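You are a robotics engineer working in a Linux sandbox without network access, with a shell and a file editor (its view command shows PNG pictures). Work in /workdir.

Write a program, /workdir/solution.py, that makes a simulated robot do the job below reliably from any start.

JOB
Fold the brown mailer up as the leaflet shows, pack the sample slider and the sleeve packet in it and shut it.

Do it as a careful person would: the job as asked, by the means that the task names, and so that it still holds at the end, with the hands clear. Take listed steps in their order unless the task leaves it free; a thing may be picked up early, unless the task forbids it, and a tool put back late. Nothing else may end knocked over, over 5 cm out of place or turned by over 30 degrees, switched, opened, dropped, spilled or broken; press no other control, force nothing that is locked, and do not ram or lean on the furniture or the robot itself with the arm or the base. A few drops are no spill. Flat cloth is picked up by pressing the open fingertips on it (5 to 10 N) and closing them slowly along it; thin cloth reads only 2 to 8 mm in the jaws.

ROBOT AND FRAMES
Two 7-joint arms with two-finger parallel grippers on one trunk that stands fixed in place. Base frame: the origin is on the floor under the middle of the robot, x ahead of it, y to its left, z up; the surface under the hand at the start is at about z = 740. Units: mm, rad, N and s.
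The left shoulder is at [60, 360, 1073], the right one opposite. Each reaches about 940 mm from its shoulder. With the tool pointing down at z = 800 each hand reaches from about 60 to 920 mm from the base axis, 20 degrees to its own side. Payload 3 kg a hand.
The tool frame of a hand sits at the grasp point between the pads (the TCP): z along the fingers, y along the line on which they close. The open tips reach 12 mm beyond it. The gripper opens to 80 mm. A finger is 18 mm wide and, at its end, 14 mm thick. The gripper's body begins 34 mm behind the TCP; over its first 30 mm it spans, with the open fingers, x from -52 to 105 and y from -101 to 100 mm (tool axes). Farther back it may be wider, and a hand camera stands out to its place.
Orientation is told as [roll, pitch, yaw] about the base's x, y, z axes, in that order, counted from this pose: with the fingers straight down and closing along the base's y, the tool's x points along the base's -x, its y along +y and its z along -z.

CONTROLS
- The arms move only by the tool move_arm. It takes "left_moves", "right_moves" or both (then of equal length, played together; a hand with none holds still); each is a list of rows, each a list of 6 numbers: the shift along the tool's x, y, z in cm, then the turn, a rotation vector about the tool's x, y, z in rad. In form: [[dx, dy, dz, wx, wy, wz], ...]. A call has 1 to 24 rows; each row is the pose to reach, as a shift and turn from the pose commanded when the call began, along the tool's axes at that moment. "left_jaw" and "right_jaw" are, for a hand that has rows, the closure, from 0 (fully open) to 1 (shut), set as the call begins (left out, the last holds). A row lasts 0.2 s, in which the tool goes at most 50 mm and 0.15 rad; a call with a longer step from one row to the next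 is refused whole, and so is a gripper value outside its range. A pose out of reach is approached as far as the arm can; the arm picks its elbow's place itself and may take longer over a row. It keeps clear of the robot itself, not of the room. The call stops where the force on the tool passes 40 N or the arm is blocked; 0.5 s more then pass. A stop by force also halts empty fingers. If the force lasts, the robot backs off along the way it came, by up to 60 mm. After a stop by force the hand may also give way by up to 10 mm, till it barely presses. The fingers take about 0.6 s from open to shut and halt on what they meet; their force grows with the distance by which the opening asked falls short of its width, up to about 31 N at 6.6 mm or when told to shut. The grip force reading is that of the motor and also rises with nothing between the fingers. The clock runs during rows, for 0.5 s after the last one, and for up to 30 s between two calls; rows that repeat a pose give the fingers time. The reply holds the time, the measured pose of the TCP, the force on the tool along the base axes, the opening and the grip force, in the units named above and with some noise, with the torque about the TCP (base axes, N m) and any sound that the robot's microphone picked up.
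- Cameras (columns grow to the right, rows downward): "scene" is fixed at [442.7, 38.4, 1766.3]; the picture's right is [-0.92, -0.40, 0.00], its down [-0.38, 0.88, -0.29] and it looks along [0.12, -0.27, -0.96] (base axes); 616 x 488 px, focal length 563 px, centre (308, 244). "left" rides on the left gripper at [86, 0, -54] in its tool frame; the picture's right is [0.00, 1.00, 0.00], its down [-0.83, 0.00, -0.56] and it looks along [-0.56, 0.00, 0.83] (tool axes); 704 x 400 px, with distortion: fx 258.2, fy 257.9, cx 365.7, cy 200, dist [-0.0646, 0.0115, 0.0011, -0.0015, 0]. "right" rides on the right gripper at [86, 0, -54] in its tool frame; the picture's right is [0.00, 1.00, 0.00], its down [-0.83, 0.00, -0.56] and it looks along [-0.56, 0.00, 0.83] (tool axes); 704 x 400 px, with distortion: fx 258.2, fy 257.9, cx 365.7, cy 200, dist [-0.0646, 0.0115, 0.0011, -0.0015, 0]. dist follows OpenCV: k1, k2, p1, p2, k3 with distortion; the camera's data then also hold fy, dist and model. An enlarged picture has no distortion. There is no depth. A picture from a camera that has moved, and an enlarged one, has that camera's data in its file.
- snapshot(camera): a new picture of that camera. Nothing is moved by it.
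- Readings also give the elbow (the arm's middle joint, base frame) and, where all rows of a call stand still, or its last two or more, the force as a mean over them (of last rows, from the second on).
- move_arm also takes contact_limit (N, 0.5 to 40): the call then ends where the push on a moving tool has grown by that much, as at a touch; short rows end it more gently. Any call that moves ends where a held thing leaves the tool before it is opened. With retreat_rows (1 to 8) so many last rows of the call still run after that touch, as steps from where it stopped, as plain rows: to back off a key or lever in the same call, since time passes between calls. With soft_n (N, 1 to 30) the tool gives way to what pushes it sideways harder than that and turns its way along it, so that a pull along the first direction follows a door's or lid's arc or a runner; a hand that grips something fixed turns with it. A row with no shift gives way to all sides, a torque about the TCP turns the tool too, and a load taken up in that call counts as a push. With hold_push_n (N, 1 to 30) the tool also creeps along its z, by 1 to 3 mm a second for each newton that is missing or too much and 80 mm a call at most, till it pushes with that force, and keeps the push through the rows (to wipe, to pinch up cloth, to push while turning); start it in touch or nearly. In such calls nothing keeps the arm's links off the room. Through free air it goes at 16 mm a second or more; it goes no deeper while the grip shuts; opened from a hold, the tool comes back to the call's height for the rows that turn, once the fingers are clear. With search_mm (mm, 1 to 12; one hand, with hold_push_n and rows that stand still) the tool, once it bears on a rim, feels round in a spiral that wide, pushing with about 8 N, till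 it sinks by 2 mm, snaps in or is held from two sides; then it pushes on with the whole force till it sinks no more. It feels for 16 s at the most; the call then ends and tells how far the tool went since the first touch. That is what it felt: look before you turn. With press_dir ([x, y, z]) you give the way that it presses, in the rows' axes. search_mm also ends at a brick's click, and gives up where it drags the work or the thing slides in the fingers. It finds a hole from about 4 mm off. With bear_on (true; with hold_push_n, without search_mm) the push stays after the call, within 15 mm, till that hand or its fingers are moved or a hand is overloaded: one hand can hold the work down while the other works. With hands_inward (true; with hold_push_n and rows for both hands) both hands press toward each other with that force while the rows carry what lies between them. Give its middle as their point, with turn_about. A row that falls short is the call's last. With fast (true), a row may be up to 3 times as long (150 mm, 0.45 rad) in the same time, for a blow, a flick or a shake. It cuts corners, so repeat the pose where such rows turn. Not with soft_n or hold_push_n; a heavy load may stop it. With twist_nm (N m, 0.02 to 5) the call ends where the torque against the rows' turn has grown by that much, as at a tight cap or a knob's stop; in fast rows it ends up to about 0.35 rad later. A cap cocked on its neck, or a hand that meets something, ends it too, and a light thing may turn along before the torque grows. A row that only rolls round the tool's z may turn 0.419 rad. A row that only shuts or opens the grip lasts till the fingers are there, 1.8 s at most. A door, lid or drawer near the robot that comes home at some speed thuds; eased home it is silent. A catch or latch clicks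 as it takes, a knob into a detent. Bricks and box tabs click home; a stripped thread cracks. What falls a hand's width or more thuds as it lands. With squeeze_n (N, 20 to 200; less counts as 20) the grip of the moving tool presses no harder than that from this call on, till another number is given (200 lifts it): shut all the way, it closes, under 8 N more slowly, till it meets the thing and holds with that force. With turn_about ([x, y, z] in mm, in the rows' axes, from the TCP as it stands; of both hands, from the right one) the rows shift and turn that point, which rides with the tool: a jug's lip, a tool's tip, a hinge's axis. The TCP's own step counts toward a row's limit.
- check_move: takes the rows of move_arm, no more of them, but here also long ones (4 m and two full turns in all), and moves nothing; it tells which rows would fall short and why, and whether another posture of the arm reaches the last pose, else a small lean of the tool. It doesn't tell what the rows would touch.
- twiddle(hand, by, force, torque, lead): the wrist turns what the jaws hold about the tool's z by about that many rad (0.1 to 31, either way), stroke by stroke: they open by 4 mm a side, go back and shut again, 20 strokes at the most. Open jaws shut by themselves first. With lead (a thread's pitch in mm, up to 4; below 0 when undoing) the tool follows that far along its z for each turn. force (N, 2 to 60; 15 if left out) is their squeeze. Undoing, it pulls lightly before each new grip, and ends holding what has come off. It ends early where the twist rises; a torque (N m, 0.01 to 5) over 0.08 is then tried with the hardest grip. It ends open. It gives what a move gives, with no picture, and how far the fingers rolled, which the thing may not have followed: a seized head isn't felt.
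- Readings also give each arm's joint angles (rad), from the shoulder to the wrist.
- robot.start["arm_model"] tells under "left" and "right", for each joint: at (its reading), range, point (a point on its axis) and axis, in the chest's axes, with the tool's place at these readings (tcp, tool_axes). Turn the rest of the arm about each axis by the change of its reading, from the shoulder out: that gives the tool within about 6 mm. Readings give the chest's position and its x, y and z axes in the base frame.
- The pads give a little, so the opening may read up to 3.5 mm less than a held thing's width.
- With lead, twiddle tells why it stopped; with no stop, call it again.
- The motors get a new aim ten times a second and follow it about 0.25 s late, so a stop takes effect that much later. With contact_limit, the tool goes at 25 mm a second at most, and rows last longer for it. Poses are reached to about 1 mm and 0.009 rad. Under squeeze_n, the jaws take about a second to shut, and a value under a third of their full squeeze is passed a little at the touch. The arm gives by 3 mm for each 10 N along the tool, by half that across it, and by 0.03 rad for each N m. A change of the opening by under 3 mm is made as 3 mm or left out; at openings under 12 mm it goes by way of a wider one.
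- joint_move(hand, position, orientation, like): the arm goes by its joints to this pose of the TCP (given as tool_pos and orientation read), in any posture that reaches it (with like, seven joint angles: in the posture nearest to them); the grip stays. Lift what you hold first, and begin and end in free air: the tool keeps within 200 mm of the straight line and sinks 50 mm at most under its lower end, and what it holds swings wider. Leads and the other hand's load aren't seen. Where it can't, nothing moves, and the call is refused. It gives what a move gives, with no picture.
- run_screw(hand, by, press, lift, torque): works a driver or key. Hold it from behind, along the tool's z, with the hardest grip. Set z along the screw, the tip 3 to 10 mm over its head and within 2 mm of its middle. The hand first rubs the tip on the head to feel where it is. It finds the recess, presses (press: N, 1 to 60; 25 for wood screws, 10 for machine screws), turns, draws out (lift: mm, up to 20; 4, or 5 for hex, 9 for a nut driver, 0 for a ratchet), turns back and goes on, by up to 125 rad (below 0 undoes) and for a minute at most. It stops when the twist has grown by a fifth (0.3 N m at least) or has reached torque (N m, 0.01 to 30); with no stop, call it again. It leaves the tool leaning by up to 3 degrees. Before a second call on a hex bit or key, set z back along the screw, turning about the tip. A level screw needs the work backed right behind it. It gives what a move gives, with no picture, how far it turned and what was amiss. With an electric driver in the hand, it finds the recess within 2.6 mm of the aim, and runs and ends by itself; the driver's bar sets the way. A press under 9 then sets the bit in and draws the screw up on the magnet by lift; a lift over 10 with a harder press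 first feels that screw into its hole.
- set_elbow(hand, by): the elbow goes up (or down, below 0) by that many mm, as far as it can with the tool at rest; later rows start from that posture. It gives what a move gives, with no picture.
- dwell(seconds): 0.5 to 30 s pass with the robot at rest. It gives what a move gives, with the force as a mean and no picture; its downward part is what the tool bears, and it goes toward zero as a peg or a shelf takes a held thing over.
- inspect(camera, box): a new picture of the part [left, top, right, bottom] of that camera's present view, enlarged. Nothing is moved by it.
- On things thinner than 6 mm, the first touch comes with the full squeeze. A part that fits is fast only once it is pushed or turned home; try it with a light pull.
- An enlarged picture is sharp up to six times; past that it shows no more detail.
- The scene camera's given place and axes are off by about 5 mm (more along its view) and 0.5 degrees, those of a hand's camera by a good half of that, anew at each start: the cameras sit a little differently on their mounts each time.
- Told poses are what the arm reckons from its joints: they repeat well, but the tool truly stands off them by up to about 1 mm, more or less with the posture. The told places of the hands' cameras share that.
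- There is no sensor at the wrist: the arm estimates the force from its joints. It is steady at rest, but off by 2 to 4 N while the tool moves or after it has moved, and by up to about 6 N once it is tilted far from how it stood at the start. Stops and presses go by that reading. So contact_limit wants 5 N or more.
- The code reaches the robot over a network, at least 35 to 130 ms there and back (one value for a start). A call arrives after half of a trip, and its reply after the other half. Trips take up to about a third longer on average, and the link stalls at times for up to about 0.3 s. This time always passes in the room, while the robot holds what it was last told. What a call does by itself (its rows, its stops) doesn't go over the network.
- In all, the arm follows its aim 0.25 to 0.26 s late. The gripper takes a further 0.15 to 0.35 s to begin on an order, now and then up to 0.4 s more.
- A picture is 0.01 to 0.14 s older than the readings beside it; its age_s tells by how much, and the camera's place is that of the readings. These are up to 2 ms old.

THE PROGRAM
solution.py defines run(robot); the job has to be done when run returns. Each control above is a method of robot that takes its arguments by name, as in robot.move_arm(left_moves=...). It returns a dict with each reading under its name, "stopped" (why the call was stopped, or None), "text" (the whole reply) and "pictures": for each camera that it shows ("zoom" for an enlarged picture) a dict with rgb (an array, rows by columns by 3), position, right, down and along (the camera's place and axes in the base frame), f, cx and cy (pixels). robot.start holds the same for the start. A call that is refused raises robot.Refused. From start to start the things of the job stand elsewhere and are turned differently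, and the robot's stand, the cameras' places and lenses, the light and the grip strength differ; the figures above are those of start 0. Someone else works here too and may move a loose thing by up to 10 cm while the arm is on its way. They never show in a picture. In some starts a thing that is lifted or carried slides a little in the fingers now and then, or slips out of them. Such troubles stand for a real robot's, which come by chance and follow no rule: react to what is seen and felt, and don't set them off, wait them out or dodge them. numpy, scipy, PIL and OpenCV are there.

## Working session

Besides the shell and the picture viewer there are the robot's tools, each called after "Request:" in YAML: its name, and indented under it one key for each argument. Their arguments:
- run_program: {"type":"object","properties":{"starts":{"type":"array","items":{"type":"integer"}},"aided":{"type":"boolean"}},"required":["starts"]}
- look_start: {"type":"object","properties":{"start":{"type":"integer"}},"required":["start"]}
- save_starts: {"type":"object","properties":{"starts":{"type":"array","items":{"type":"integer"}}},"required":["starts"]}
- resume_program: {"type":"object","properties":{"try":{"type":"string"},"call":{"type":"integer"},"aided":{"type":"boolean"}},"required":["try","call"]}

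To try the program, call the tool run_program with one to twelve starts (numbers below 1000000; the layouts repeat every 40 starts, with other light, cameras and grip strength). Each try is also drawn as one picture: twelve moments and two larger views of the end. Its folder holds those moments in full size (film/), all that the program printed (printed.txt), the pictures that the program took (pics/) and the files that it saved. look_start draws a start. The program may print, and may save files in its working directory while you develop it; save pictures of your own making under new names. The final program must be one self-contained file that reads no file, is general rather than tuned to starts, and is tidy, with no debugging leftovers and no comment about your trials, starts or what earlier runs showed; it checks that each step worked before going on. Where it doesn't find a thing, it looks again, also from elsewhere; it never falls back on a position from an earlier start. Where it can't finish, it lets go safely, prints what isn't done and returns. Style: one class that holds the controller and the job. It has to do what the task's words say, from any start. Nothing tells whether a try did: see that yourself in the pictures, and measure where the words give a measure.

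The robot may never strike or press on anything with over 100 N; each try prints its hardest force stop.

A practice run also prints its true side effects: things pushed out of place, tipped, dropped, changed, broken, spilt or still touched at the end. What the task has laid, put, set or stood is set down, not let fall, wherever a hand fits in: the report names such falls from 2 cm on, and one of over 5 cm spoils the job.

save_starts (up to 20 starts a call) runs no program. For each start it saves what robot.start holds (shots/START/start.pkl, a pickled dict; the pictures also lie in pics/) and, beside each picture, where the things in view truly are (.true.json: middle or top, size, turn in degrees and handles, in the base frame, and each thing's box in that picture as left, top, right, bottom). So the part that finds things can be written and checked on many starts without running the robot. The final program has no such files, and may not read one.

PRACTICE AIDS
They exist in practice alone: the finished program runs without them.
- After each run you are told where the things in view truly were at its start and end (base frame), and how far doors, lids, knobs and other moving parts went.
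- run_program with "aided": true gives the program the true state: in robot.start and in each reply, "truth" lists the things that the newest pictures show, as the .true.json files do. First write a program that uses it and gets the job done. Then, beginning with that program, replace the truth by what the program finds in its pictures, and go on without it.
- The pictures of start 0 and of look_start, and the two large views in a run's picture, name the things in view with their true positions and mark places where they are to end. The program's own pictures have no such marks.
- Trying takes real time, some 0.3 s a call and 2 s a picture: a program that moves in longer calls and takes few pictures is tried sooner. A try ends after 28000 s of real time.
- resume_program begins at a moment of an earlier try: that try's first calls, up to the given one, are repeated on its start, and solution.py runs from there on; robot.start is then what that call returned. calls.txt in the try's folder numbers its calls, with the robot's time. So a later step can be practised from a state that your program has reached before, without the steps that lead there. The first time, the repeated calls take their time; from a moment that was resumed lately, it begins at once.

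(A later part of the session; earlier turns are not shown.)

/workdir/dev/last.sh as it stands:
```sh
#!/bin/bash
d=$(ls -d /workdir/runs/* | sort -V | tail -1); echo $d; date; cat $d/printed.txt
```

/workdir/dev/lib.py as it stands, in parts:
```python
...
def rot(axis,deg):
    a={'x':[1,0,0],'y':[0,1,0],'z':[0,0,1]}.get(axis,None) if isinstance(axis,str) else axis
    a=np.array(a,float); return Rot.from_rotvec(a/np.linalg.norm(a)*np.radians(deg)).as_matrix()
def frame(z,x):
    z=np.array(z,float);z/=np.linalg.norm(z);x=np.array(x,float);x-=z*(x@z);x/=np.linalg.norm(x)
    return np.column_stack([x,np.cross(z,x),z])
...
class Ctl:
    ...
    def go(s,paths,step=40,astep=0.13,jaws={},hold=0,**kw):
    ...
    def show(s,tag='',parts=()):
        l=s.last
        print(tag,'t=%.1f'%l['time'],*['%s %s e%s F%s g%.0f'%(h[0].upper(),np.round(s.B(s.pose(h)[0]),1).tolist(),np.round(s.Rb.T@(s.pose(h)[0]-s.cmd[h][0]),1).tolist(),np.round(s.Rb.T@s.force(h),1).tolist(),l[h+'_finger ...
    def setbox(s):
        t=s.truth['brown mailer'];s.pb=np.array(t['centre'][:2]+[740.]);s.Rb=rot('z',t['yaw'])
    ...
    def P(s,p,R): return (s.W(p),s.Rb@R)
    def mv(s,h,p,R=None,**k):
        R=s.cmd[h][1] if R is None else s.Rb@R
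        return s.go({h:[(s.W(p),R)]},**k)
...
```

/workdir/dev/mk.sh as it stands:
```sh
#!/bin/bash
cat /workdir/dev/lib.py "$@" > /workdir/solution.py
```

View /workdir/runs/015_start3/film.png

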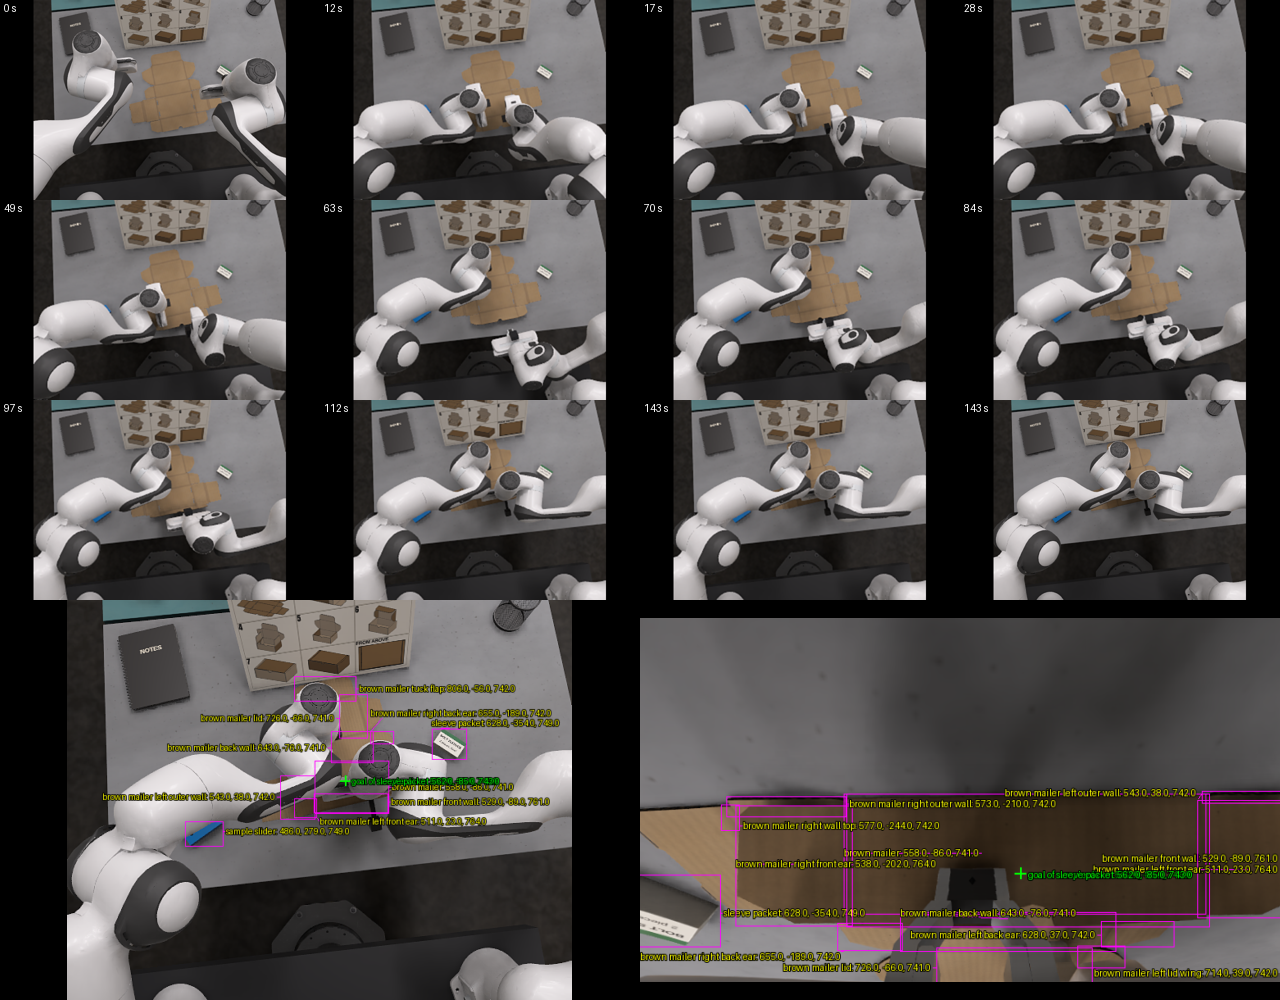

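```bash
cd /workdir; tail -12 runs/015_start3/calls.txt | tr '\n' ';'; cat > dev/e2.py <<'EOF'
def run(robot):
    c=Ctl(robot);c.setbox()
    FW=['front wall','right front ear','left front ear']
    RR=frame([0,0,-1],[0,-1,0])
    c.mv('right',[30,-60,90]);c.mv('right',[30,-110,80]);c.show('released after 30 s',FW)
    c.setbox()
    c.mv('left',[-40,130,40]);c.mv('left',[-40,140,22]);c.mv('left',[-40,140,9],step=2)
    def pt(a,r=48):
        t=np.radians(a);phi=max(0,min(45,85-a))
        R=rot('x',phi)@RR
        q=np.array([30,-54-r*np.cos(t)-1.5*np.sin(t),1.5+r*np.sin(t)-1.5*np.cos(t)])
        return c.P(q-R@np.array([-8 if a<150 else -6,0,11.5]),R)
    for top in (140,140):
        c.go({'right':[pt(a) for a in np.linspace(62,top,8)]},step=10,hold=2);c.show(f'top {top}',FW)
        c.go({'right':[pt(a) for a in np.linspace(top,62,8)]},step=10,hold=2);c.show(f'  off',FW)
    c.setbox()
    c.mv('right',[120,-110,90]);c.mv('left',[-40,100,130])
    RL=rot('y',-30)@frame([0,0,-1],[-1,0,0])
    c.mv('left',[-60,-58,110],RL,jaws={'left':0.4});c.mv('left',[-50,-58,52],RL);c.mv('left',[-50,-54,52],RL,jaws={'left':1},hold=5);c.show('pinch',FW)
    c.setbox()
    RR=frame([0,0,-1],[1,0,0])
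    def ear(a,s=36):
        t=np.radians(a);d=np.array([np.cos(t),np.sin(t),0]);n=np.array([np.sin(t),-np.cos(t),0])
        off=9*abs(n[0])+13*abs(n[1])+1.5
        return c.P(np.array([90,-54,50])+s*d+off*n,RR)
    c.go({'right':[c.P([126,-90,90],RR),ear(-20)]})
    last=-20
    for top in (90,135,150,165,178):
        c.go({'right':[ear(a) for a in np.linspace(last,top,8)]},step=10,hold=2);c.show(f'top {top}',FW)
        last=top*0.5-15
        c.go({'right':[ear(a) for a in np.linspace(top,last,8)]},step=10,hold=2);c.show(f'  off',FW)
    robot.snapshot(camera='right');robot.snapshot(camera='scene')
EOF
dev/mk.sh dev/e2.py
```

```text
31 90.5 s move_arm;32 93.7 s move_arm;33 96.8 s move_arm;34 100.8 s move_arm;35 104.8 s move_arm;36 108.3 s move_arm;37 109.5 s move_arm;38 111.5 s move_arm;39 112.7 s move_arm;40 143.2 s dwell;41 143.3 s snapshot;42 143.4 s snapshot;
```

Request:
resume_program:
  try: "runs/015_start3"
  call: 40
  aided: true

```text
start 3: the program ran to its end; ended at 206 s after 27 calls; force stops 4, the hardest at 52 N; side effects: sample box front is still touched; picture: runs/016_start3/film.png
truly, at the start (base frame, mm): brown mailer middle [489.0, -90.0, 741.0], turned -85.0 degrees; sample slider middle [486.0, 279.0, 749.0], turned 120.0 degrees; brown mailer inside top [493.0, -90.0, 743.0], turned -85.0 degrees; sleeve packet middle [628.0, -354.0, 749.0], turned -131.0 degrees; brown mailer right wall top middle [503.0, -249.0, 741.0], turned to 0.0 degrees (shut 90.0, open 0.0); brown mailer right outer wall middle [500.0, -215.0, 741.0], turned to -0.0 degrees (shut 90.0, open 0.0); brown mailer right inner wall middle [506.0, -283.0, 741.0], turned to 0.0 degrees (shut 90.0, open 0.0); brown mailer right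 front ear middle [415.0, -210.0, 741.0], turned to -0.0 degrees (shut 90.0, open 0.0); brown mailer left back ear middle [564.0, 30.0, 741.0], turned to 0.0 degrees (shut 90.0, open 0.0); brown mailer left lid wing middle [650.0, 29.0, 741.0], turned to 0.0 degrees (shut 90.0, open 0.0); brown mailer left inner wall middle [473.0, 103.0, 741.0], turned to 0.0 degrees (shut 90.0, open 0.0); brown mailer left wall top middle [476.0, 69.0, 741.0], turned to 0.0 degrees (shut 90.0, open 0.0); brown mailer right back ear middle [583.0, -196.0, 741.0], turned to 0.0 degrees (shut 90.0, open 0.0); brown mailer left outer wall middle [479.0, 35.0, 741.0], turned to -0.0 degrees (shut 90.0, open 0.0); brown mailer front wall middle [404.0, -97.0, 741.0], turned to 0.0 degrees (shut 90.0, open 0.0); brown mailer back wall middle [575.0, -83.0, 741.0], turned to -0.0 degrees (shut 90.0, open 0.0)
truly, at the end (base frame, mm): brown mailer middle [560.0, -86.0, 742.0], turned -83.0 degrees; sample slider middle [486.0, 279.0, 749.0], turned 120.0 degrees; brown mailer inside top [564.0, -86.0, 743.0], turned -83.0 degrees; sleeve packet middle [628.0, -354.0, 749.0], turned -131.0 degrees; brown mailer right front ear middle [541.0, -177.0, 772.0], turned to 96.4 degrees (shut 90.0, open 0.0); brown mailer front wall middle [506.0, -93.0, 773.0], turned to 90.0 degrees (shut 90.0, open 0.0); brown mailer right outer wall middle [575.0, -210.0, 742.0], turned to 0.2 degrees (shut 90.0, open 0.0); brown mailer left front ear middle [490.0, 20.0, 772.0], turned to -4.7 degrees (shut 90.0, open 0.0); brown mailer right wall top middle [580.0, -245.0, 742.0], turned to -0.0 degrees (shut 90.0, open 0.0); brown mailer right inner wall middle [584.0, -279.0, 742.0], turned to -0.1 degrees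 (shut 90.0, open 0.0); brown mailer left outer wall middle [544.0, 38.0, 742.0], turned to 0.1 degrees (shut 90.0, open 0.0); brown mailer right back ear middle [657.0, -189.0, 742.0], turned to 0.6 degrees (shut 90.0, open 0.0); brown mailer left wall top middle [540.0, 72.0, 742.0], turned to -0.1 degrees (shut 90.0, open 0.0); brown mailer back wall middle [645.0, -76.0, 741.0], turned to 0.1 degrees (shut 90.0, open 0.0); brown mailer left back ear middle [629.0, 37.0, 742.0], turned to 1.0 degrees (shut 90.0, open 0.0); brown mailer left inner wall middle [536.0, 106.0, 742.0], turned to -0.0 degrees (shut 90.0, open 0.0)
truly, parts that move: brown mailer right wall top turns from 90 (shut) to 0 (open) degrees: 0 at the start, -0.1 to 0 on the way, -0 at the end; brown mailer right outer wall turns from 90 (shut) to 0 (open) degrees: -0 at the start, -0 to 0.3 on the way, 0.2 at the end; brown mailer right inner wall turns from 90 (shut) to 0 (open) degrees: 0 at the start, -0.1 to 0 on the way, -0.1 at the end; brown mailer right front ear turns from 90 (shut) to 0 (open) degrees: -0 at the start, -12.2 to 172 on the way, 96.4 at the end; brown mailer left back ear turns from 90 (shut) to 0 (open) degrees: 0 at the start, 0 to 1.4 on the way, 1 at the end; brown mailer left lid wing turns from 90 (shut) to 0 (open) degrees: 0 at the start, 0 to 1.4 on the way, 1.1 at the end; brown mailer left inner wall turns from 90 (shut) to 0 (open) degrees: 0 at the start, 0 to 0 on the way, -0 at the end; brown mailer left wall top turns from 90 (shut) to 0 (open) degrees: 0 at the start, -0.1 to 0 on the way, -0.1 at the end
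[1.0, 2.3, 6.5] F[-1.7, -1.2, 10.8] g0 R [30.0, -90.0, 48.7] e[-0.0, -0.3, -1.9] F[-1.3, 1.1, 0.5] g0 {'front wall': 83.0, 'right front ear': -4.7, 'left front ear': -4.7}
pinch t=170.5 L [-50.2, -53.3, 51.8] e[-0.2, 0.7, -0.2] F[0.7, -2.1, -0.7] g3 R [119.8, -109.7, 88.2] e[-0.2, 0.3, -1.8] F[-0.9, 2.0, -0.8] g0 {'front wall': 89.9, 'right front ear': -4.7, 'left front ear': -4.7}
top 90 t=178.4 L [-49.5, -53.3, 52.1] e[-0.5, 0.9, 0.1] F[-0.5, -2.6, -0.9] g3 R [100.9, -18.6, 47.8] e[0.4, -0.6, -2.2] F[3.0, -1.3, -0.4] g0 {'front wall': 90.0, 'right front ear': 89.9, 'left front ear': -4.7}
  off t=181.0 L [-49.1, -53.3, 52.1] e[-0.1, 0.8, 0.1] F[0.5, -3.0, 1.4] g3 R [129.5, -51.3, 47.9] e[-0.3, -0.3, -2.1] F[-1.0, 1.2, 1.8] g0 {'front wall': 89.8, 'right front ear': 45.3, 'left front ear': -4.7}
top 135 t=184.3 L [-49.2, -54.2, 51.6] e[-0.2, -0.1, -0.4] F[3.1, -4.2, -0.4] g3 R [77.3, -16.2, 48.3] e[0.7, 0.2, -1.7] F[1.0, 0.2, 0.3] g0 {'front wall': 90.1, 'right front ear': 139.8, 'left front ear': -4.7}
  off t=187.1 L [-49.0, -54.0, 51.8] e[-0.0, 0.1, -0.2] F[0.5, -3.1, -0.7] g3 R [124.6, -35.6, 48.0] e[-0.5, -0.1, -2.0] F[-1.7, 0.8, 1.3] g0 {'front wall': 89.9, 'right front ear': 73.3, 'left front ear': -4.7}
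top 150 t=190.3 L [-49.0, -54.2, 51.5] e[0.0, -0.1, -0.5] F[0.5, -2.1, -1.6] g3 R [67.6, -21.4, 47.9] e[0.1, -0.3, -2.1] F[0.9, 2.4, 0.7] g0 {'front wall': 90.1, 'right front ear': 153.3, 'left front ear': -4.7}
  off t=193.2 L [-49.1, -54.0, 51.8] e[-0.1, 0.1, -0.2] F[2.2, -1.2, -1.0] g3 R [121.6, -31.4, 48.3] e[-0.1, -0.6, -1.7] F[-0.9, 2.5, -1.1] g0 {'front wall': 89.9, 'right front ear': 80.9, 'left front ear': -4.7}
top 165 t=196.6 L [-49.3, -54.3, 51.6] e[-0.3, -0.2, -0.4] F[0.8, -2.4, 0.4] g3 R [59.7, -28.3, 48.6] e[0.2, 0.6, -1.4] F[1.5, 2.9, 2.7] g0 {'front wall': 90.1, 'right front ear': 166.5, 'left front ear': -4.7}
  off t=199.6 L [-49.2, -54.0, 51.8] e[-0.2, 0.1, -0.2] F[1.5, -1.3, 0.0] g3 R [117.3, -26.8, 47.9] e[-0.1, -0.4, -2.1] F[1.4, 0.9, 0.9] g0 {'front wall': 89.9, 'right front ear': 89.8, 'left front ear': -4.7}
top 178 t=202.9 L [-48.9, -56.1, 51.4] e[0.1, -1.9, -0.6] F[-1.1, -5.0, -1.6] g3 R [55.6, -36.5, 49.1] e[1.0, 1.4, -0.9] F[2.9, 8.5, 3.4] g0 {'front wall': 90.1, 'right front ear': 172.0, 'left front ear': -4.7}
  off t=206.3 L [-48.9, -53.8, 51.7] e[0.1, 0.3, -0.3] F[3.1, -1.4, -0.8] g3 R [113.5, -23.5, 48.1] e[0.4, -0.3, -1.9] F[-2.3, 1.3, 0.8] g0 {'front wall': 90.0, 'right front ear': 96.4, 'left front ear': -4.7}
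```

```bash
/workdir/dev/last.sh | cut -c1-260 | head -12
```

```text
/workdir/runs/016_start3
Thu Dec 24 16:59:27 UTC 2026
released after 30 s t=145.9 L [-43.9, 113.4, 15.7] e[0.2, -0.0, 0.0] F[0.1, -2.5, 3.1] g0 R [29.4, -110.7, 78.5] e[-0.6, -0.7, -1.5] F[-1.1, 2.2, -0.4] g0 {'front wall': 83.0, 'right front ear': -4.1, 'left front ear': -4.1}
top 140 t=153.0 L [-39.1, 141.8, 15.5] e[0.9, 1.8, 6.5] F[-2.5, -2.9, 11.1] g0 R [29.2, -27.7, 44.7] e[-0.8, -1.5, -0.3] F[0.6, -5.0, 6.9] g0 {'front wall': 139.6, 'right front ear': -6.9, 'left front ear': -6.9}
  off t=156.7 L [-39.1, 141.8, 15.5] e[0.9, 1.8, 6.5] F[-2.6, -3.0, 11.2] g0 R [30.0, -90.6, 48.7] e[-0.0, -0.9, -1.9] F[1.4, 3.8, -0.5] g0 {'front wall': 83.0, 'right front ear': -4.8, 'left front ear': -4.8}
top 140 t=159.7 L [-39.0, 142.3, 15.5] e[1.0, 2.3, 6.5] F[-1.3, -0.9, 10.4] g0 R [30.1, -27.9, 43.6] e[0.1, -1.7, -1.4] F[0.5, -7.1, 6.0] g0 {'front wall': 140.1, 'right front ear': -7.6, 'left front ear': -7.6}
  off t=162.6 L [-39.0, 142.3, 15.5] e[1.0, 2.3, 6.5] F[-1.7, -1.2, 10.8] g0 R [30.0, -90.0, 48.7] e[-0.0, -0.3, -1.9] F[-1.3, 1.1, 0.5] g0 {'front wall': 83.0, 'right front ear': -4.7, 'left front ear': -4.7}
pinch t=170.5 L [-50.2, -53.3, 51.8] e[-0.2, 0.7, -0.2] F[0.7, -2.1, -0.7] g3 R [119.8, -109.7, 88.2] e[-0.2, 0.3, -1.8] F[-0.9, 2.0, -0.8] g0 {'front wall': 89.9, 'right front ear': -4.7, 'left front ear': -4.7}
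top 90 t=178.4 L [-49.5, -53.3, 52.1] e[-0.5, 0.9, 0.1] F[-0.5, -2.6, -0.9] g3 R [100.9, -18.6, 47.8] e[0.4, -0.6, -2.2] F[3.0, -1.3, -0.4] g0 {'front wall': 90.0, 'right front ear': 89.9, 'left front ear': -4.7}
  off t=181.0 L [-49.1, -53.3, 52.1] e[-0.1, 0.8, 0.1] F[0.5, -3.0, 1.4] g3 R [129.5, -51.3, 47.9] e[-0.3, -0.3, -2.1] F[-1.0, 1.2, 1.8] g0 {'front wall': 89.8, 'right front ear': 45.3, 'left front ear': -4.7}
top 135 t=184.3 L [-49.2, -54.2, 51.6] e[-0.2, -0.1, -0.4] F[3.1, -4.2, -0.4] g3 R [77.3, -16.2, 48.3] e[0.7, 0.2, -1.7] F[1.0, 0.2, 0.3] g0 {'front wall': 90.1, 'right front ear': 139.8, 'left front ear': -4.7}
  off t=187.1 L [-49.0, -54.0, 51.8] e[-0.0, 0.1, -0.2] F[0.5, -3.1, -0.7] g3 R [124.6, -35.6, 48.0] e[-0.5, -0.1, -2.0] F[-1.7, 0.8, 1.3] g0 {'front wall': 89.9, 'right front ear': 73.3, 'left front ear': -4.7}
```

```bash
cd /workdir; ls; ls dev runs; cat dev/lib.py; cat dev/mk.sh dev/last.sh
```

```text
dev
pics
runs
shots
solution.py
start0
dev:
e1.py
e2.py
last.sh
lib.py
mk.sh
rect.py

runs:
003_start2
004_start2
005_start3
006_start3
007_start3
008_start3
009_start3
010_start3
011_start3
012_start3
013_start3
014_start3
015_start3
016_start3
import numpy as np, json, cv2, time
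from PIL import Image
from scipy.spatial.transform import Rotation as Rot
R0=np.diag([-1.,1.,-1.])
def rpy2R(o): return Rot.from_euler('xyz',o).as_matrix()@R0
def R2rpy(R): return Rot.from_matrix(R@R0).as_euler('xyz')
def rot(axis,deg):
    a={'x':[1,0,0],'y':[0,1,0],'z':[0,0,1]}.get(axis,None) if isinstance(axis,str) else axis
    a=np.array(a,float); return Rot.from_rotvec(a/np.linalg.norm(a)*np.radians(deg)).as_matrix()
def frame(z,x):
    z=np.array(z,float);z/=np.linalg.norm(z);x=np.array(x,float);x-=z*(x@z);x/=np.linalg.norm(x)
    return np.column_stack([x,np.cross(z,x),z])
def project(pic,P):
    P=np.atleast_2d(P)-pic['position']
    v=np.stack([P@pic['right'],P@pic['down'],P@pic['along']],1)
    x,y=v[:,0]/v[:,2],v[:,1]/v[:,2]
    if pic.get('dist') is not None:
        k1,k2,p1,p2,k3=pic['dist'];r2=x*x+y*y;g=1+k1*r2+k2*r2**2+k3*r2**3
        x,y=x*g+2*p1*x*y+p2*(r2+2*x*x),y*g+p1*(r2+2*y*y)+2*p2*x*y
    return np.stack([pic['cx']+pic['f']*x,pic['cy']+pic.get('fy',pic['f'])*y],1)
def loadpic(path):
    d=json.load(open(path[:-4]+'.json'))
    for k in ('position','right','down','along'): d[k]=np.array(d[k])
    d['rgb']=np.array(Image.open(path).convert('RGB'));return d
class Ctl:
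    def __init__(s,robot):
        s.r=robot;s.last=robot.start;s.cmd={};s.truth={};s.take(robot.start)
        for h in('left','right'): s.sync(h)
    def take(s,r):
        if 'left_tool_pos' in r: s.last=r
        for t in r.get('truth') or []:
            s.truth[t['name'].replace('brown mailer ','')]=dict(t,at=s.last['time'])
        return r
    def pose(s,h): return np.array(s.last[h+'_tool_pos'],float),rpy2R(s.last[h+'_orientation'])
    def sync(s,h): s.cmd[h]=s.pose(h)
    def force(s,h): return np.array(s.last[h+'_wrist_force'])
    def jm(s,h,p,R,**k):
        s.take(s.r.joint_move(hand=h,position=[float(a) for a in p],orientation=[float(a) for a in R2rpy(R)],**k));s.cmd[h]=(np.array(p,float),R)
    def go(s,paths,step=40,astep=0.13,jaws={},hold=0,**kw):
        "paths: hand -> list of (p,R); equal lengths"
        hs=list(paths);n=len(paths[hs[0]]);rows={h:[] for h in hs};prev={h:s.cmd[h] for h in hs}
        for i in range(n):
            m=1
            for h in hs:
                p,R=paths[h][i];p0,Ra=prev[h]
                m=max(m,int(np.ceil(np.linalg.norm(p-p0)/step-1e-6)),int(np.ceil(Rot.from_matrix(Ra.T@R).magnitude()/astep-1e-6)))
            for h in hs:
                p,R=paths[h][i];p=np.array(p,float);p0,Ra=prev[h];w=Rot.from_matrix(Ra.T@R).as_rotvec()
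                for j in range(1,m+1): rows[h].append((p0+(p-p0)*j/m,Ra@Rot.from_rotvec(w*j/m).as_matrix()))
                prev[h]=(p,R)
        for h in hs: rows[h]+= [rows[h][-1]]*hold
        N=len(rows[hs[0]])
        for a in range(0,N,24):
            args=dict(kw)
            for h in hs:
                p0,Ra=s.cmd[h]
                args[h+'_moves']=[[float(v) for v in np.r_[Ra.T@(p-p0)/10,Rot.from_matrix(Ra.T@R).as_rotvec()]] for p,R in rows[h][a:a+24]]
                if h in jaws and a==0: args[h+'_jaw']=jaws[h]
            r=s.take(s.r.move_arm(**args))
            notes=[l for l in r['text'].split('\n') if not l.startswith(('left_','right_','time','chest','left joints','right joints','stops so far'))]
            if notes: print('  NOTE',notes)
            if r['stopped']:
                for h in ('left','right'): s.sync(h)
                return r
            for h in hs: s.cmd[h]=rows[h][a:a+24][-1]
            if any('short' in l for l in notes):
                for h in hs: s.sync(h)
        return r
    def show(s,tag='',parts=()):
        l=s.last
        print(tag,'t=%.1f'%l['time'],*['%s %s e%s F%s g%.0f'%(h[0].upper(),np.round(s.B(s.pose(h)[0]),1).tolist(),np.round(s.Rb.T@(s.pose(h)[0]-s.cmd[h][0]),1).tolist(),np.round(s.Rb.T@s.force(h),1).tolist(),l[h+'_finger_gap']) for h in('left','right')],{k:(s.truth[k]['now'] if s.truth[k]['at']==l['time'] else '?') for k in parts if k in s.truth})
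    def setbox(s):
        t=s.truth['brown mailer'];s.pb=np.array(t['centre'][:2]+[740.]);s.Rb=rot('z',t['yaw'])
    def W(s,p): return s.pb+s.Rb@np.array(p,float)
    def B(s,p): return s.Rb.T@(p-s.pb)
    def P(s,p,R): return (s.W(p),s.Rb@R)
    def mv(s,h,p,R=None,**k):
        R=s.cmd[h][1] if R is None else s.Rb@R
        return s.go({h:[(s.W(p),R)]},**k)
    def tr(s,parts):
        s.take(s.r.dwell(seconds=0.5));return {k:s.truth[k]['now'] for k in parts if k in s.truth}
#!/bin/bash
cat /workdir/dev/lib.py "$@" > /workdir/solution.py
#!/bin/bash
d=$(ls -d /workdir/runs/* | sort -V | tail -1); echo $d; date; cat $d/printed.txt
```

```bash
cd /workdir; cat dev/e2.py; ls runs/016_start3; cat runs/016_start3/calls.txt | tail -30
```

```text
def run(robot):
    c=Ctl(robot);c.setbox()
    FW=['front wall','right front ear','left front ear']
    RR=frame([0,0,-1],[0,-1,0])
    c.mv('right',[30,-60,90]);c.mv('right',[30,-110,80]);c.show('released after 30 s',FW)
    c.setbox()
    c.mv('left',[-40,130,40]);c.mv('left',[-40,140,22]);c.mv('left',[-40,140,9],step=2)
    def pt(a,r=48):
        t=np.radians(a);phi=max(0,min(45,85-a))
        R=rot('x',phi)@RR
        q=np.array([30,-54-r*np.cos(t)-1.5*np.sin(t),1.5+r*np.sin(t)-1.5*np.cos(t)])
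        return c.P(q-R@np.array([-8 if a<150 else -6,0,11.5]),R)
    for top in (140,140):
        c.go({'right':[pt(a) for a in np.linspace(62,top,8)]},step=10,hold=2);c.show(f'top {top}',FW)
        c.go({'right':[pt(a) for a in np.linspace(top,62,8)]},step=10,hold=2);c.show(f'  off',FW)
    c.setbox()
    c.mv('right',[120,-110,90]);c.mv('left',[-40,100,130])
    RL=rot('y',-30)@frame([0,0,-1],[-1,0,0])
    c.mv('left',[-60,-58,110],RL,jaws={'left':0.4});c.mv('left',[-50,-58,52],RL);c.mv('left',[-50,-54,52],RL,jaws={'left':1},hold=5);c.show('pinch',FW)
    c.setbox()
    RR=frame([0,0,-1],[1,0,0])
    def ear(a,s=36):
        t=np.radians(a);d=np.array([np.cos(t),np.sin(t),0]);n=np.array([np.sin(t),-np.cos(t),0])
        off=9*abs(n[0])+13*abs(n[1])+1.5
        return c.P(np.array([90,-54,50])+s*d+off*n,RR)
    c.go({'right':[c.P([126,-90,90],RR),ear(-20)]})
    last=-20
    for top in (90,135,150,165,178):
        c.go({'right':[ear(a) for a in np.linspace(last,top,8)]},step=10,hold=2);c.show(f'top {top}',FW)
        last=top*0.5-15
        c.go({'right':[ear(a) for a in np.linspace(top,last,8)]},step=10,hold=2);c.show(f'  off',FW)
    robot.snapshot(camera='right');robot.snapshot(camera='scene')
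calls.txt
film
film.png
pics
printed.txt
solution.py
38 111.5 s move_arm
39 112.7 s move_arm
40 143.2 s dwell
41 144.9 s move_arm
42 145.9 s move_arm
43 146.7 s move_arm
44 147.4 s move_arm
45 149.4 s move_arm
46 153.0 s move_arm
47 156.7 s move_arm
48 159.7 s move_arm
49 162.6 s move_arm
50 164.6 s move_arm
51 166.1 s move_arm
52 167.6 s move_arm
53 168.8 s move_arm
54 170.5 s move_arm
55 174.8 s move_arm
56 178.4 s move_arm
57 181.0 s move_arm
58 184.3 s move_arm
59 187.1 s move_arm
60 190.3 s move_arm
61 193.2 s move_arm
62 196.6 s move_arm
63 199.6 s move_arm
64 202.9 s move_arm
65 206.3 s move_arm
66 206.3 s snapshot
67 206.4 s snapshot
```

View /workdir/start0/pics/000_scene.png

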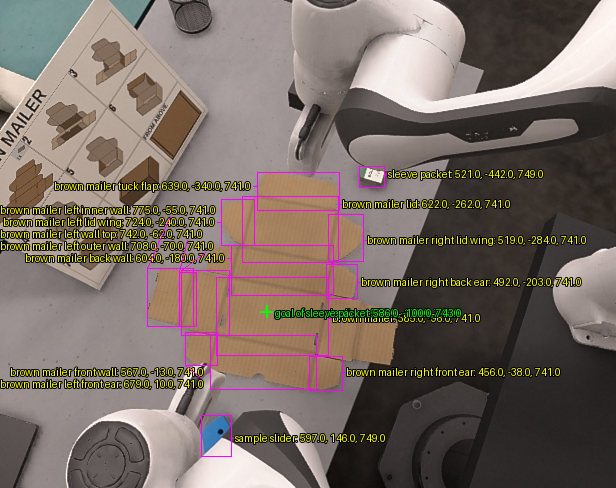

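```bash
cd /workdir; ls pics runs/003_start2/pics runs/004_start2/pics runs/016_start3/pics runs/016_start3/film; cat runs/016_start3/printed.txt | head -40
```

```text
pics:

runs/003_start2/pics:
000_left.json
000_left.png
000_right.json
000_right.png
000_scene.json
000_scene.png
003_scene.json
003_scene.png
004_zoom.json
004_zoom.png
005_zoom.json
005_zoom.png
007_right.json
007_right.png
008_zoom.json
008_zoom.png
009_zoom.json
009_zoom.png
010_zoom.json
010_zoom.png
011_zoom.json
011_zoom.png
012_zoom.json
012_zoom.png

runs/004_start2/pics:
000_left.json
000_left.png
000_right.json
000_right.png
000_scene.json
000_scene.png
003_right.json
003_right.png
004_zoom.json
004_zoom.png
005_zoom.json
005_zoom.png
006_zoom.json
006_zoom.png
007_zoom.json
007_zoom.png
008_zoom.json
008_zoom.png
010_zoom.json
010_zoom.png
011_zoom.json
011_zoom.png
012_zoom.json
012_zoom.png
013_zoom.json
013_zoom.png
015_right.json
015_right.png
016_zoom.json
016_zoom.png
019_right.json
019_right.png
020_zoom.json
020_zoom.png
021_zoom.json
021_zoom.png

runs/016_start3/film:
00_39s.png
01_55s.png
02_63s.png
03_77s.png
04_90s.png
05_97s.png
06_112s.png
07_143s.png
08_163s.png
09_184s.png
10_197s.png
11_206s.png

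runs/016_start3/pics:
091_right.json
091_right.png
092_scene.json
092_scene.png
released after 30 s t=145.9 L [-43.9, 113.4, 15.7] e[0.2, -0.0, 0.0] F[0.1, -2.5, 3.1] g0 R [29.4, -110.7, 78.5] e[-0.6, -0.7, -1.5] F[-1.1, 2.2, -0.4] g0 {'front wall': 83.0, 'right front ear': -4.1, 'left front ear': -4.1}
top 140 t=153.0 L [-39.1, 141.8, 15.5] e[0.9, 1.8, 6.5] F[-2.5, -2.9, 11.1] g0 R [29.2, -27.7, 44.7] e[-0.8, -1.5, -0.3] F[0.6, -5.0, 6.9] g0 {'front wall': 139.6, 'right front ear': -6.9, 'left front ear': -6.9}
  off t=156.7 L [-39.1, 141.8, 15.5] e[0.9, 1.8, 6.5] F[-2.6, -3.0, 11.2] g0 R [30.0, -90.6, 48.7] e[-0.0, -0.9, -1.9] F[1.4, 3.8, -0.5] g0 {'front wall': 83.0, 'right front ear': -4.8, 'left front ear': -4.8}
top 140 t=159.7 L [-39.0, 142.3, 15.5] e[1.0, 2.3, 6.5] F[-1.3, -0.9, 10.4] g0 R [30.1, -27.9, 43.6] e[0.1, -1.7, -1.4] F[0.5, -7.1, 6.0] g0 {'front wall': 140.1, 'right front ear': -7.6, 'left front ear': -7.6}
  off t=162.6 L [-39.0, 142.3, 15.5] e[1.0, 2.3, 6.5] F[-1.7, -1.2, 10.8] g0 R [30.0, -90.0, 48.7] e[-0.0, -0.3, -1.9] F[-1.3, 1.1, 0.5] g0 {'front wall': 83.0, 'right front ear': -4.7, 'left front ear': -4.7}
pinch t=170.5 L [-50.2, -53.3, 51.8] e[-0.2, 0.7, -0.2] F[0.7, -2.1, -0.7] g3 R [119.8, -109.7, 88.2] e[-0.2, 0.3, -1.8] F[-0.9, 2.0, -0.8] g0 {'front wall': 89.9, 'right front ear': -4.7, 'left front ear': -4.7}
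top 90 t=178.4 L [-49.5, -53.3, 52.1] e[-0.5, 0.9, 0.1] F[-0.5, -2.6, -0.9] g3 R [100.9, -18.6, 47.8] e[0.4, -0.6, -2.2] F[3.0, -1.3, -0.4] g0 {'front wall': 90.0, 'right front ear': 89.9, 'left front ear': -4.7}
  off t=181.0 L [-49.1, -53.3, 52.1] e[-0.1, 0.8, 0.1] F[0.5, -3.0, 1.4] g3 R [129.5, -51.3, 47.9] e[-0.3, -0.3, -2.1] F[-1.0, 1.2, 1.8] g0 {'front wall': 89.8, 'right front ear': 45.3, 'left front ear': -4.7}
top 135 t=184.3 L [-49.2, -54.2, 51.6] e[-0.2, -0.1, -0.4] F[3.1, -4.2, -0.4] g3 R [77.3, -16.2, 48.3] e[0.7, 0.2, -1.7] F[1.0, 0.2, 0.3] g0 {'front wall': 90.1, 'right front ear': 139.8, 'left front ear': -4.7}
  off t=187.1 L [-49.0, -54.0, 51.8] e[-0.0, 0.1, -0.2] F[0.5, -3.1, -0.7] g3 R [124.6, -35.6, 48.0] e[-0.5, -0.1, -2.0] F[-1.7, 0.8, 1.3] g0 {'front wall': 89.9, 'right front ear': 73.3, 'left front ear': -4.7}
top 150 t=190.3 L [-49.0, -54.2, 51.5] e[0.0, -0.1, -0.5] F[0.5, -2.1, -1.6] g3 R [67.6, -21.4, 47.9] e[0.1, -0.3, -2.1] F[0.9, 2.4, 0.7] g0 {'front wall': 90.1, 'right front ear': 153.3, 'left front ear': -4.7}
  off t=193.2 L [-49.1, -54.0, 51.8] e[-0.1, 0.1, -0.2] F[2.2, -1.2, -1.0] g3 R [121.6, -31.4, 48.3] e[-0.1, -0.6, -1.7] F[-0.9, 2.5, -1.1] g0 {'front wall': 89.9, 'right front ear': 80.9, 'left front ear': -4.7}
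top 165 t=196.6 L [-49.3, -54.3, 51.6] e[-0.3, -0.2, -0.4] F[0.8, -2.4, 0.4] g3 R [59.7, -28.3, 48.6] e[0.2, 0.6, -1.4] F[1.5, 2.9, 2.7] g0 {'front wall': 90.1, 'right front ear': 166.5, 'left front ear': -4.7}
  off t=199.6 L [-49.2, -54.0, 51.8] e[-0.2, 0.1, -0.2] F[1.5, -1.3, 0.0] g3 R [117.3, -26.8, 47.9] e[-0.1, -0.4, -2.1] F[1.4, 0.9, 0.9] g0 {'front wall': 89.9, 'right front ear': 89.8, 'left front ear': -4.7}
top 178 t=202.9 L [-48.9, -56.1, 51.4] e[0.1, -1.9, -0.6] F[-1.1, -5.0, -1.6] g3 R [55.6, -36.5, 49.1] e[1.0, 1.4, -0.9] F[2.9, 8.5, 3.4] g0 {'front wall': 90.1, 'right front ear': 172.0, 'left front ear': -4.7}
  off t=206.3 L [-48.9, -53.8, 51.7] e[0.1, 0.3, -0.3] F[3.1, -1.4, -0.8] g3 R [113.5, -23.5, 48.1] e[0.4, -0.3, -1.9] F[-2.3, 1.3, 0.8] g0 {'front wall': 90.0, 'right front ear': 96.4, 'left front ear': -4.7}
```

View /workdir/runs/016_start3/film.png

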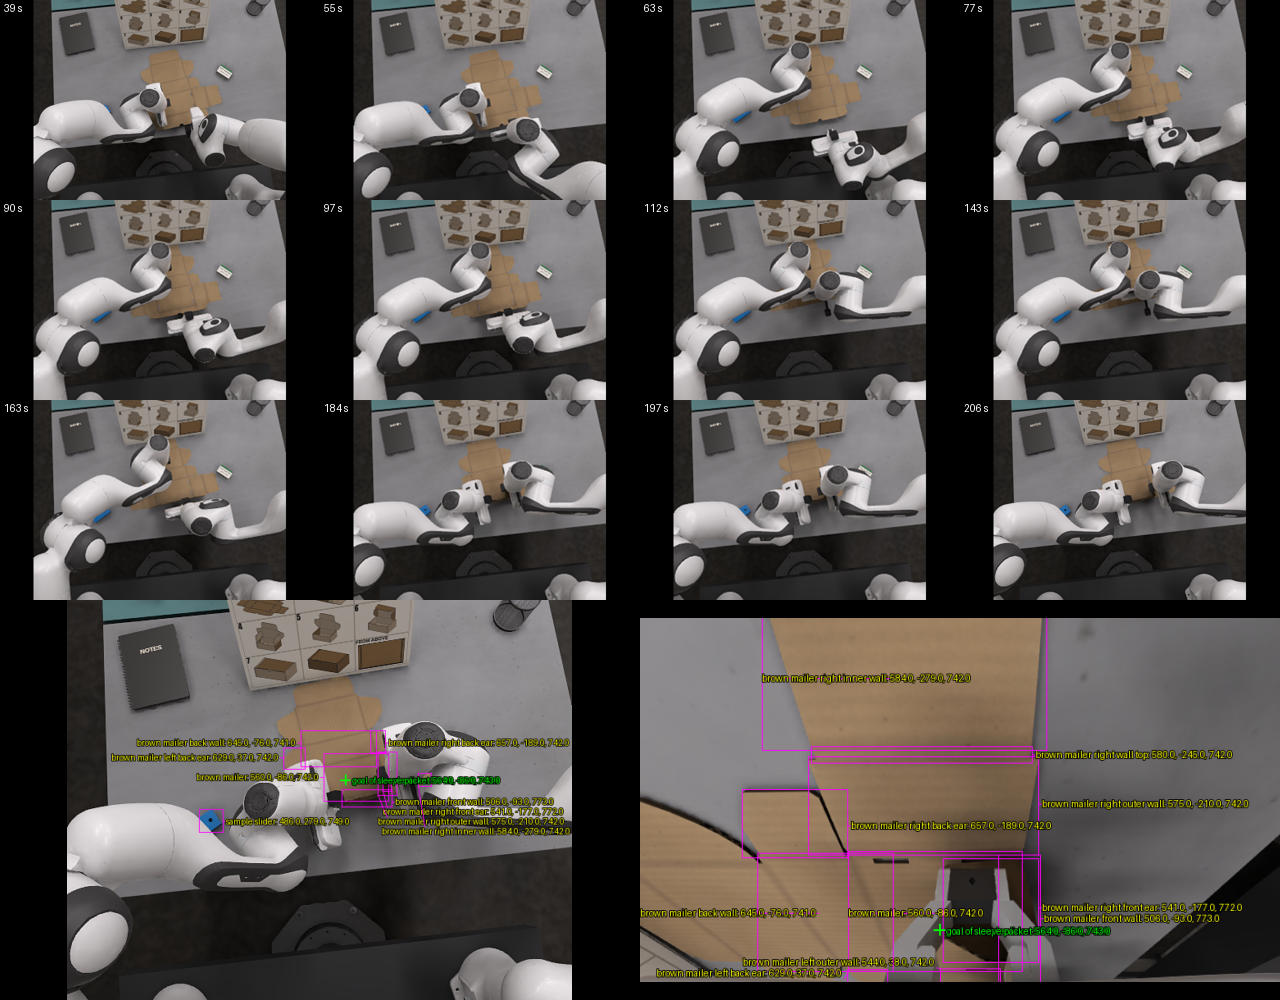

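```bash
cd /workdir; python -c "
from PIL import Image
import glob
fs=['runs/004_start2/pics/%03d_zoom.png'%i for i in (4,5,6,7,8,10,11,12,13)]
ims=[Image.open(f) for f in fs]
print([i.size for i in ims])
W=1500;cw=500
out=Image.new('RGB',(W,1500))
for k,i in enumerate(ims):
    s=min(cw/i.size[0],cw/i.size[1]);j=i.resize((int(i.size[0]*s),int(i.size[1]*s)))
    out.paste(j,((k%3)*cw,(k//3)*cw))
out.save('/tmp/leaf.png')
"
```

```text
[(704, 397), (704, 397), (704, 397), (704, 397), (704, 397), (704, 397), (704, 397), (704, 397), (704, 397)]
```

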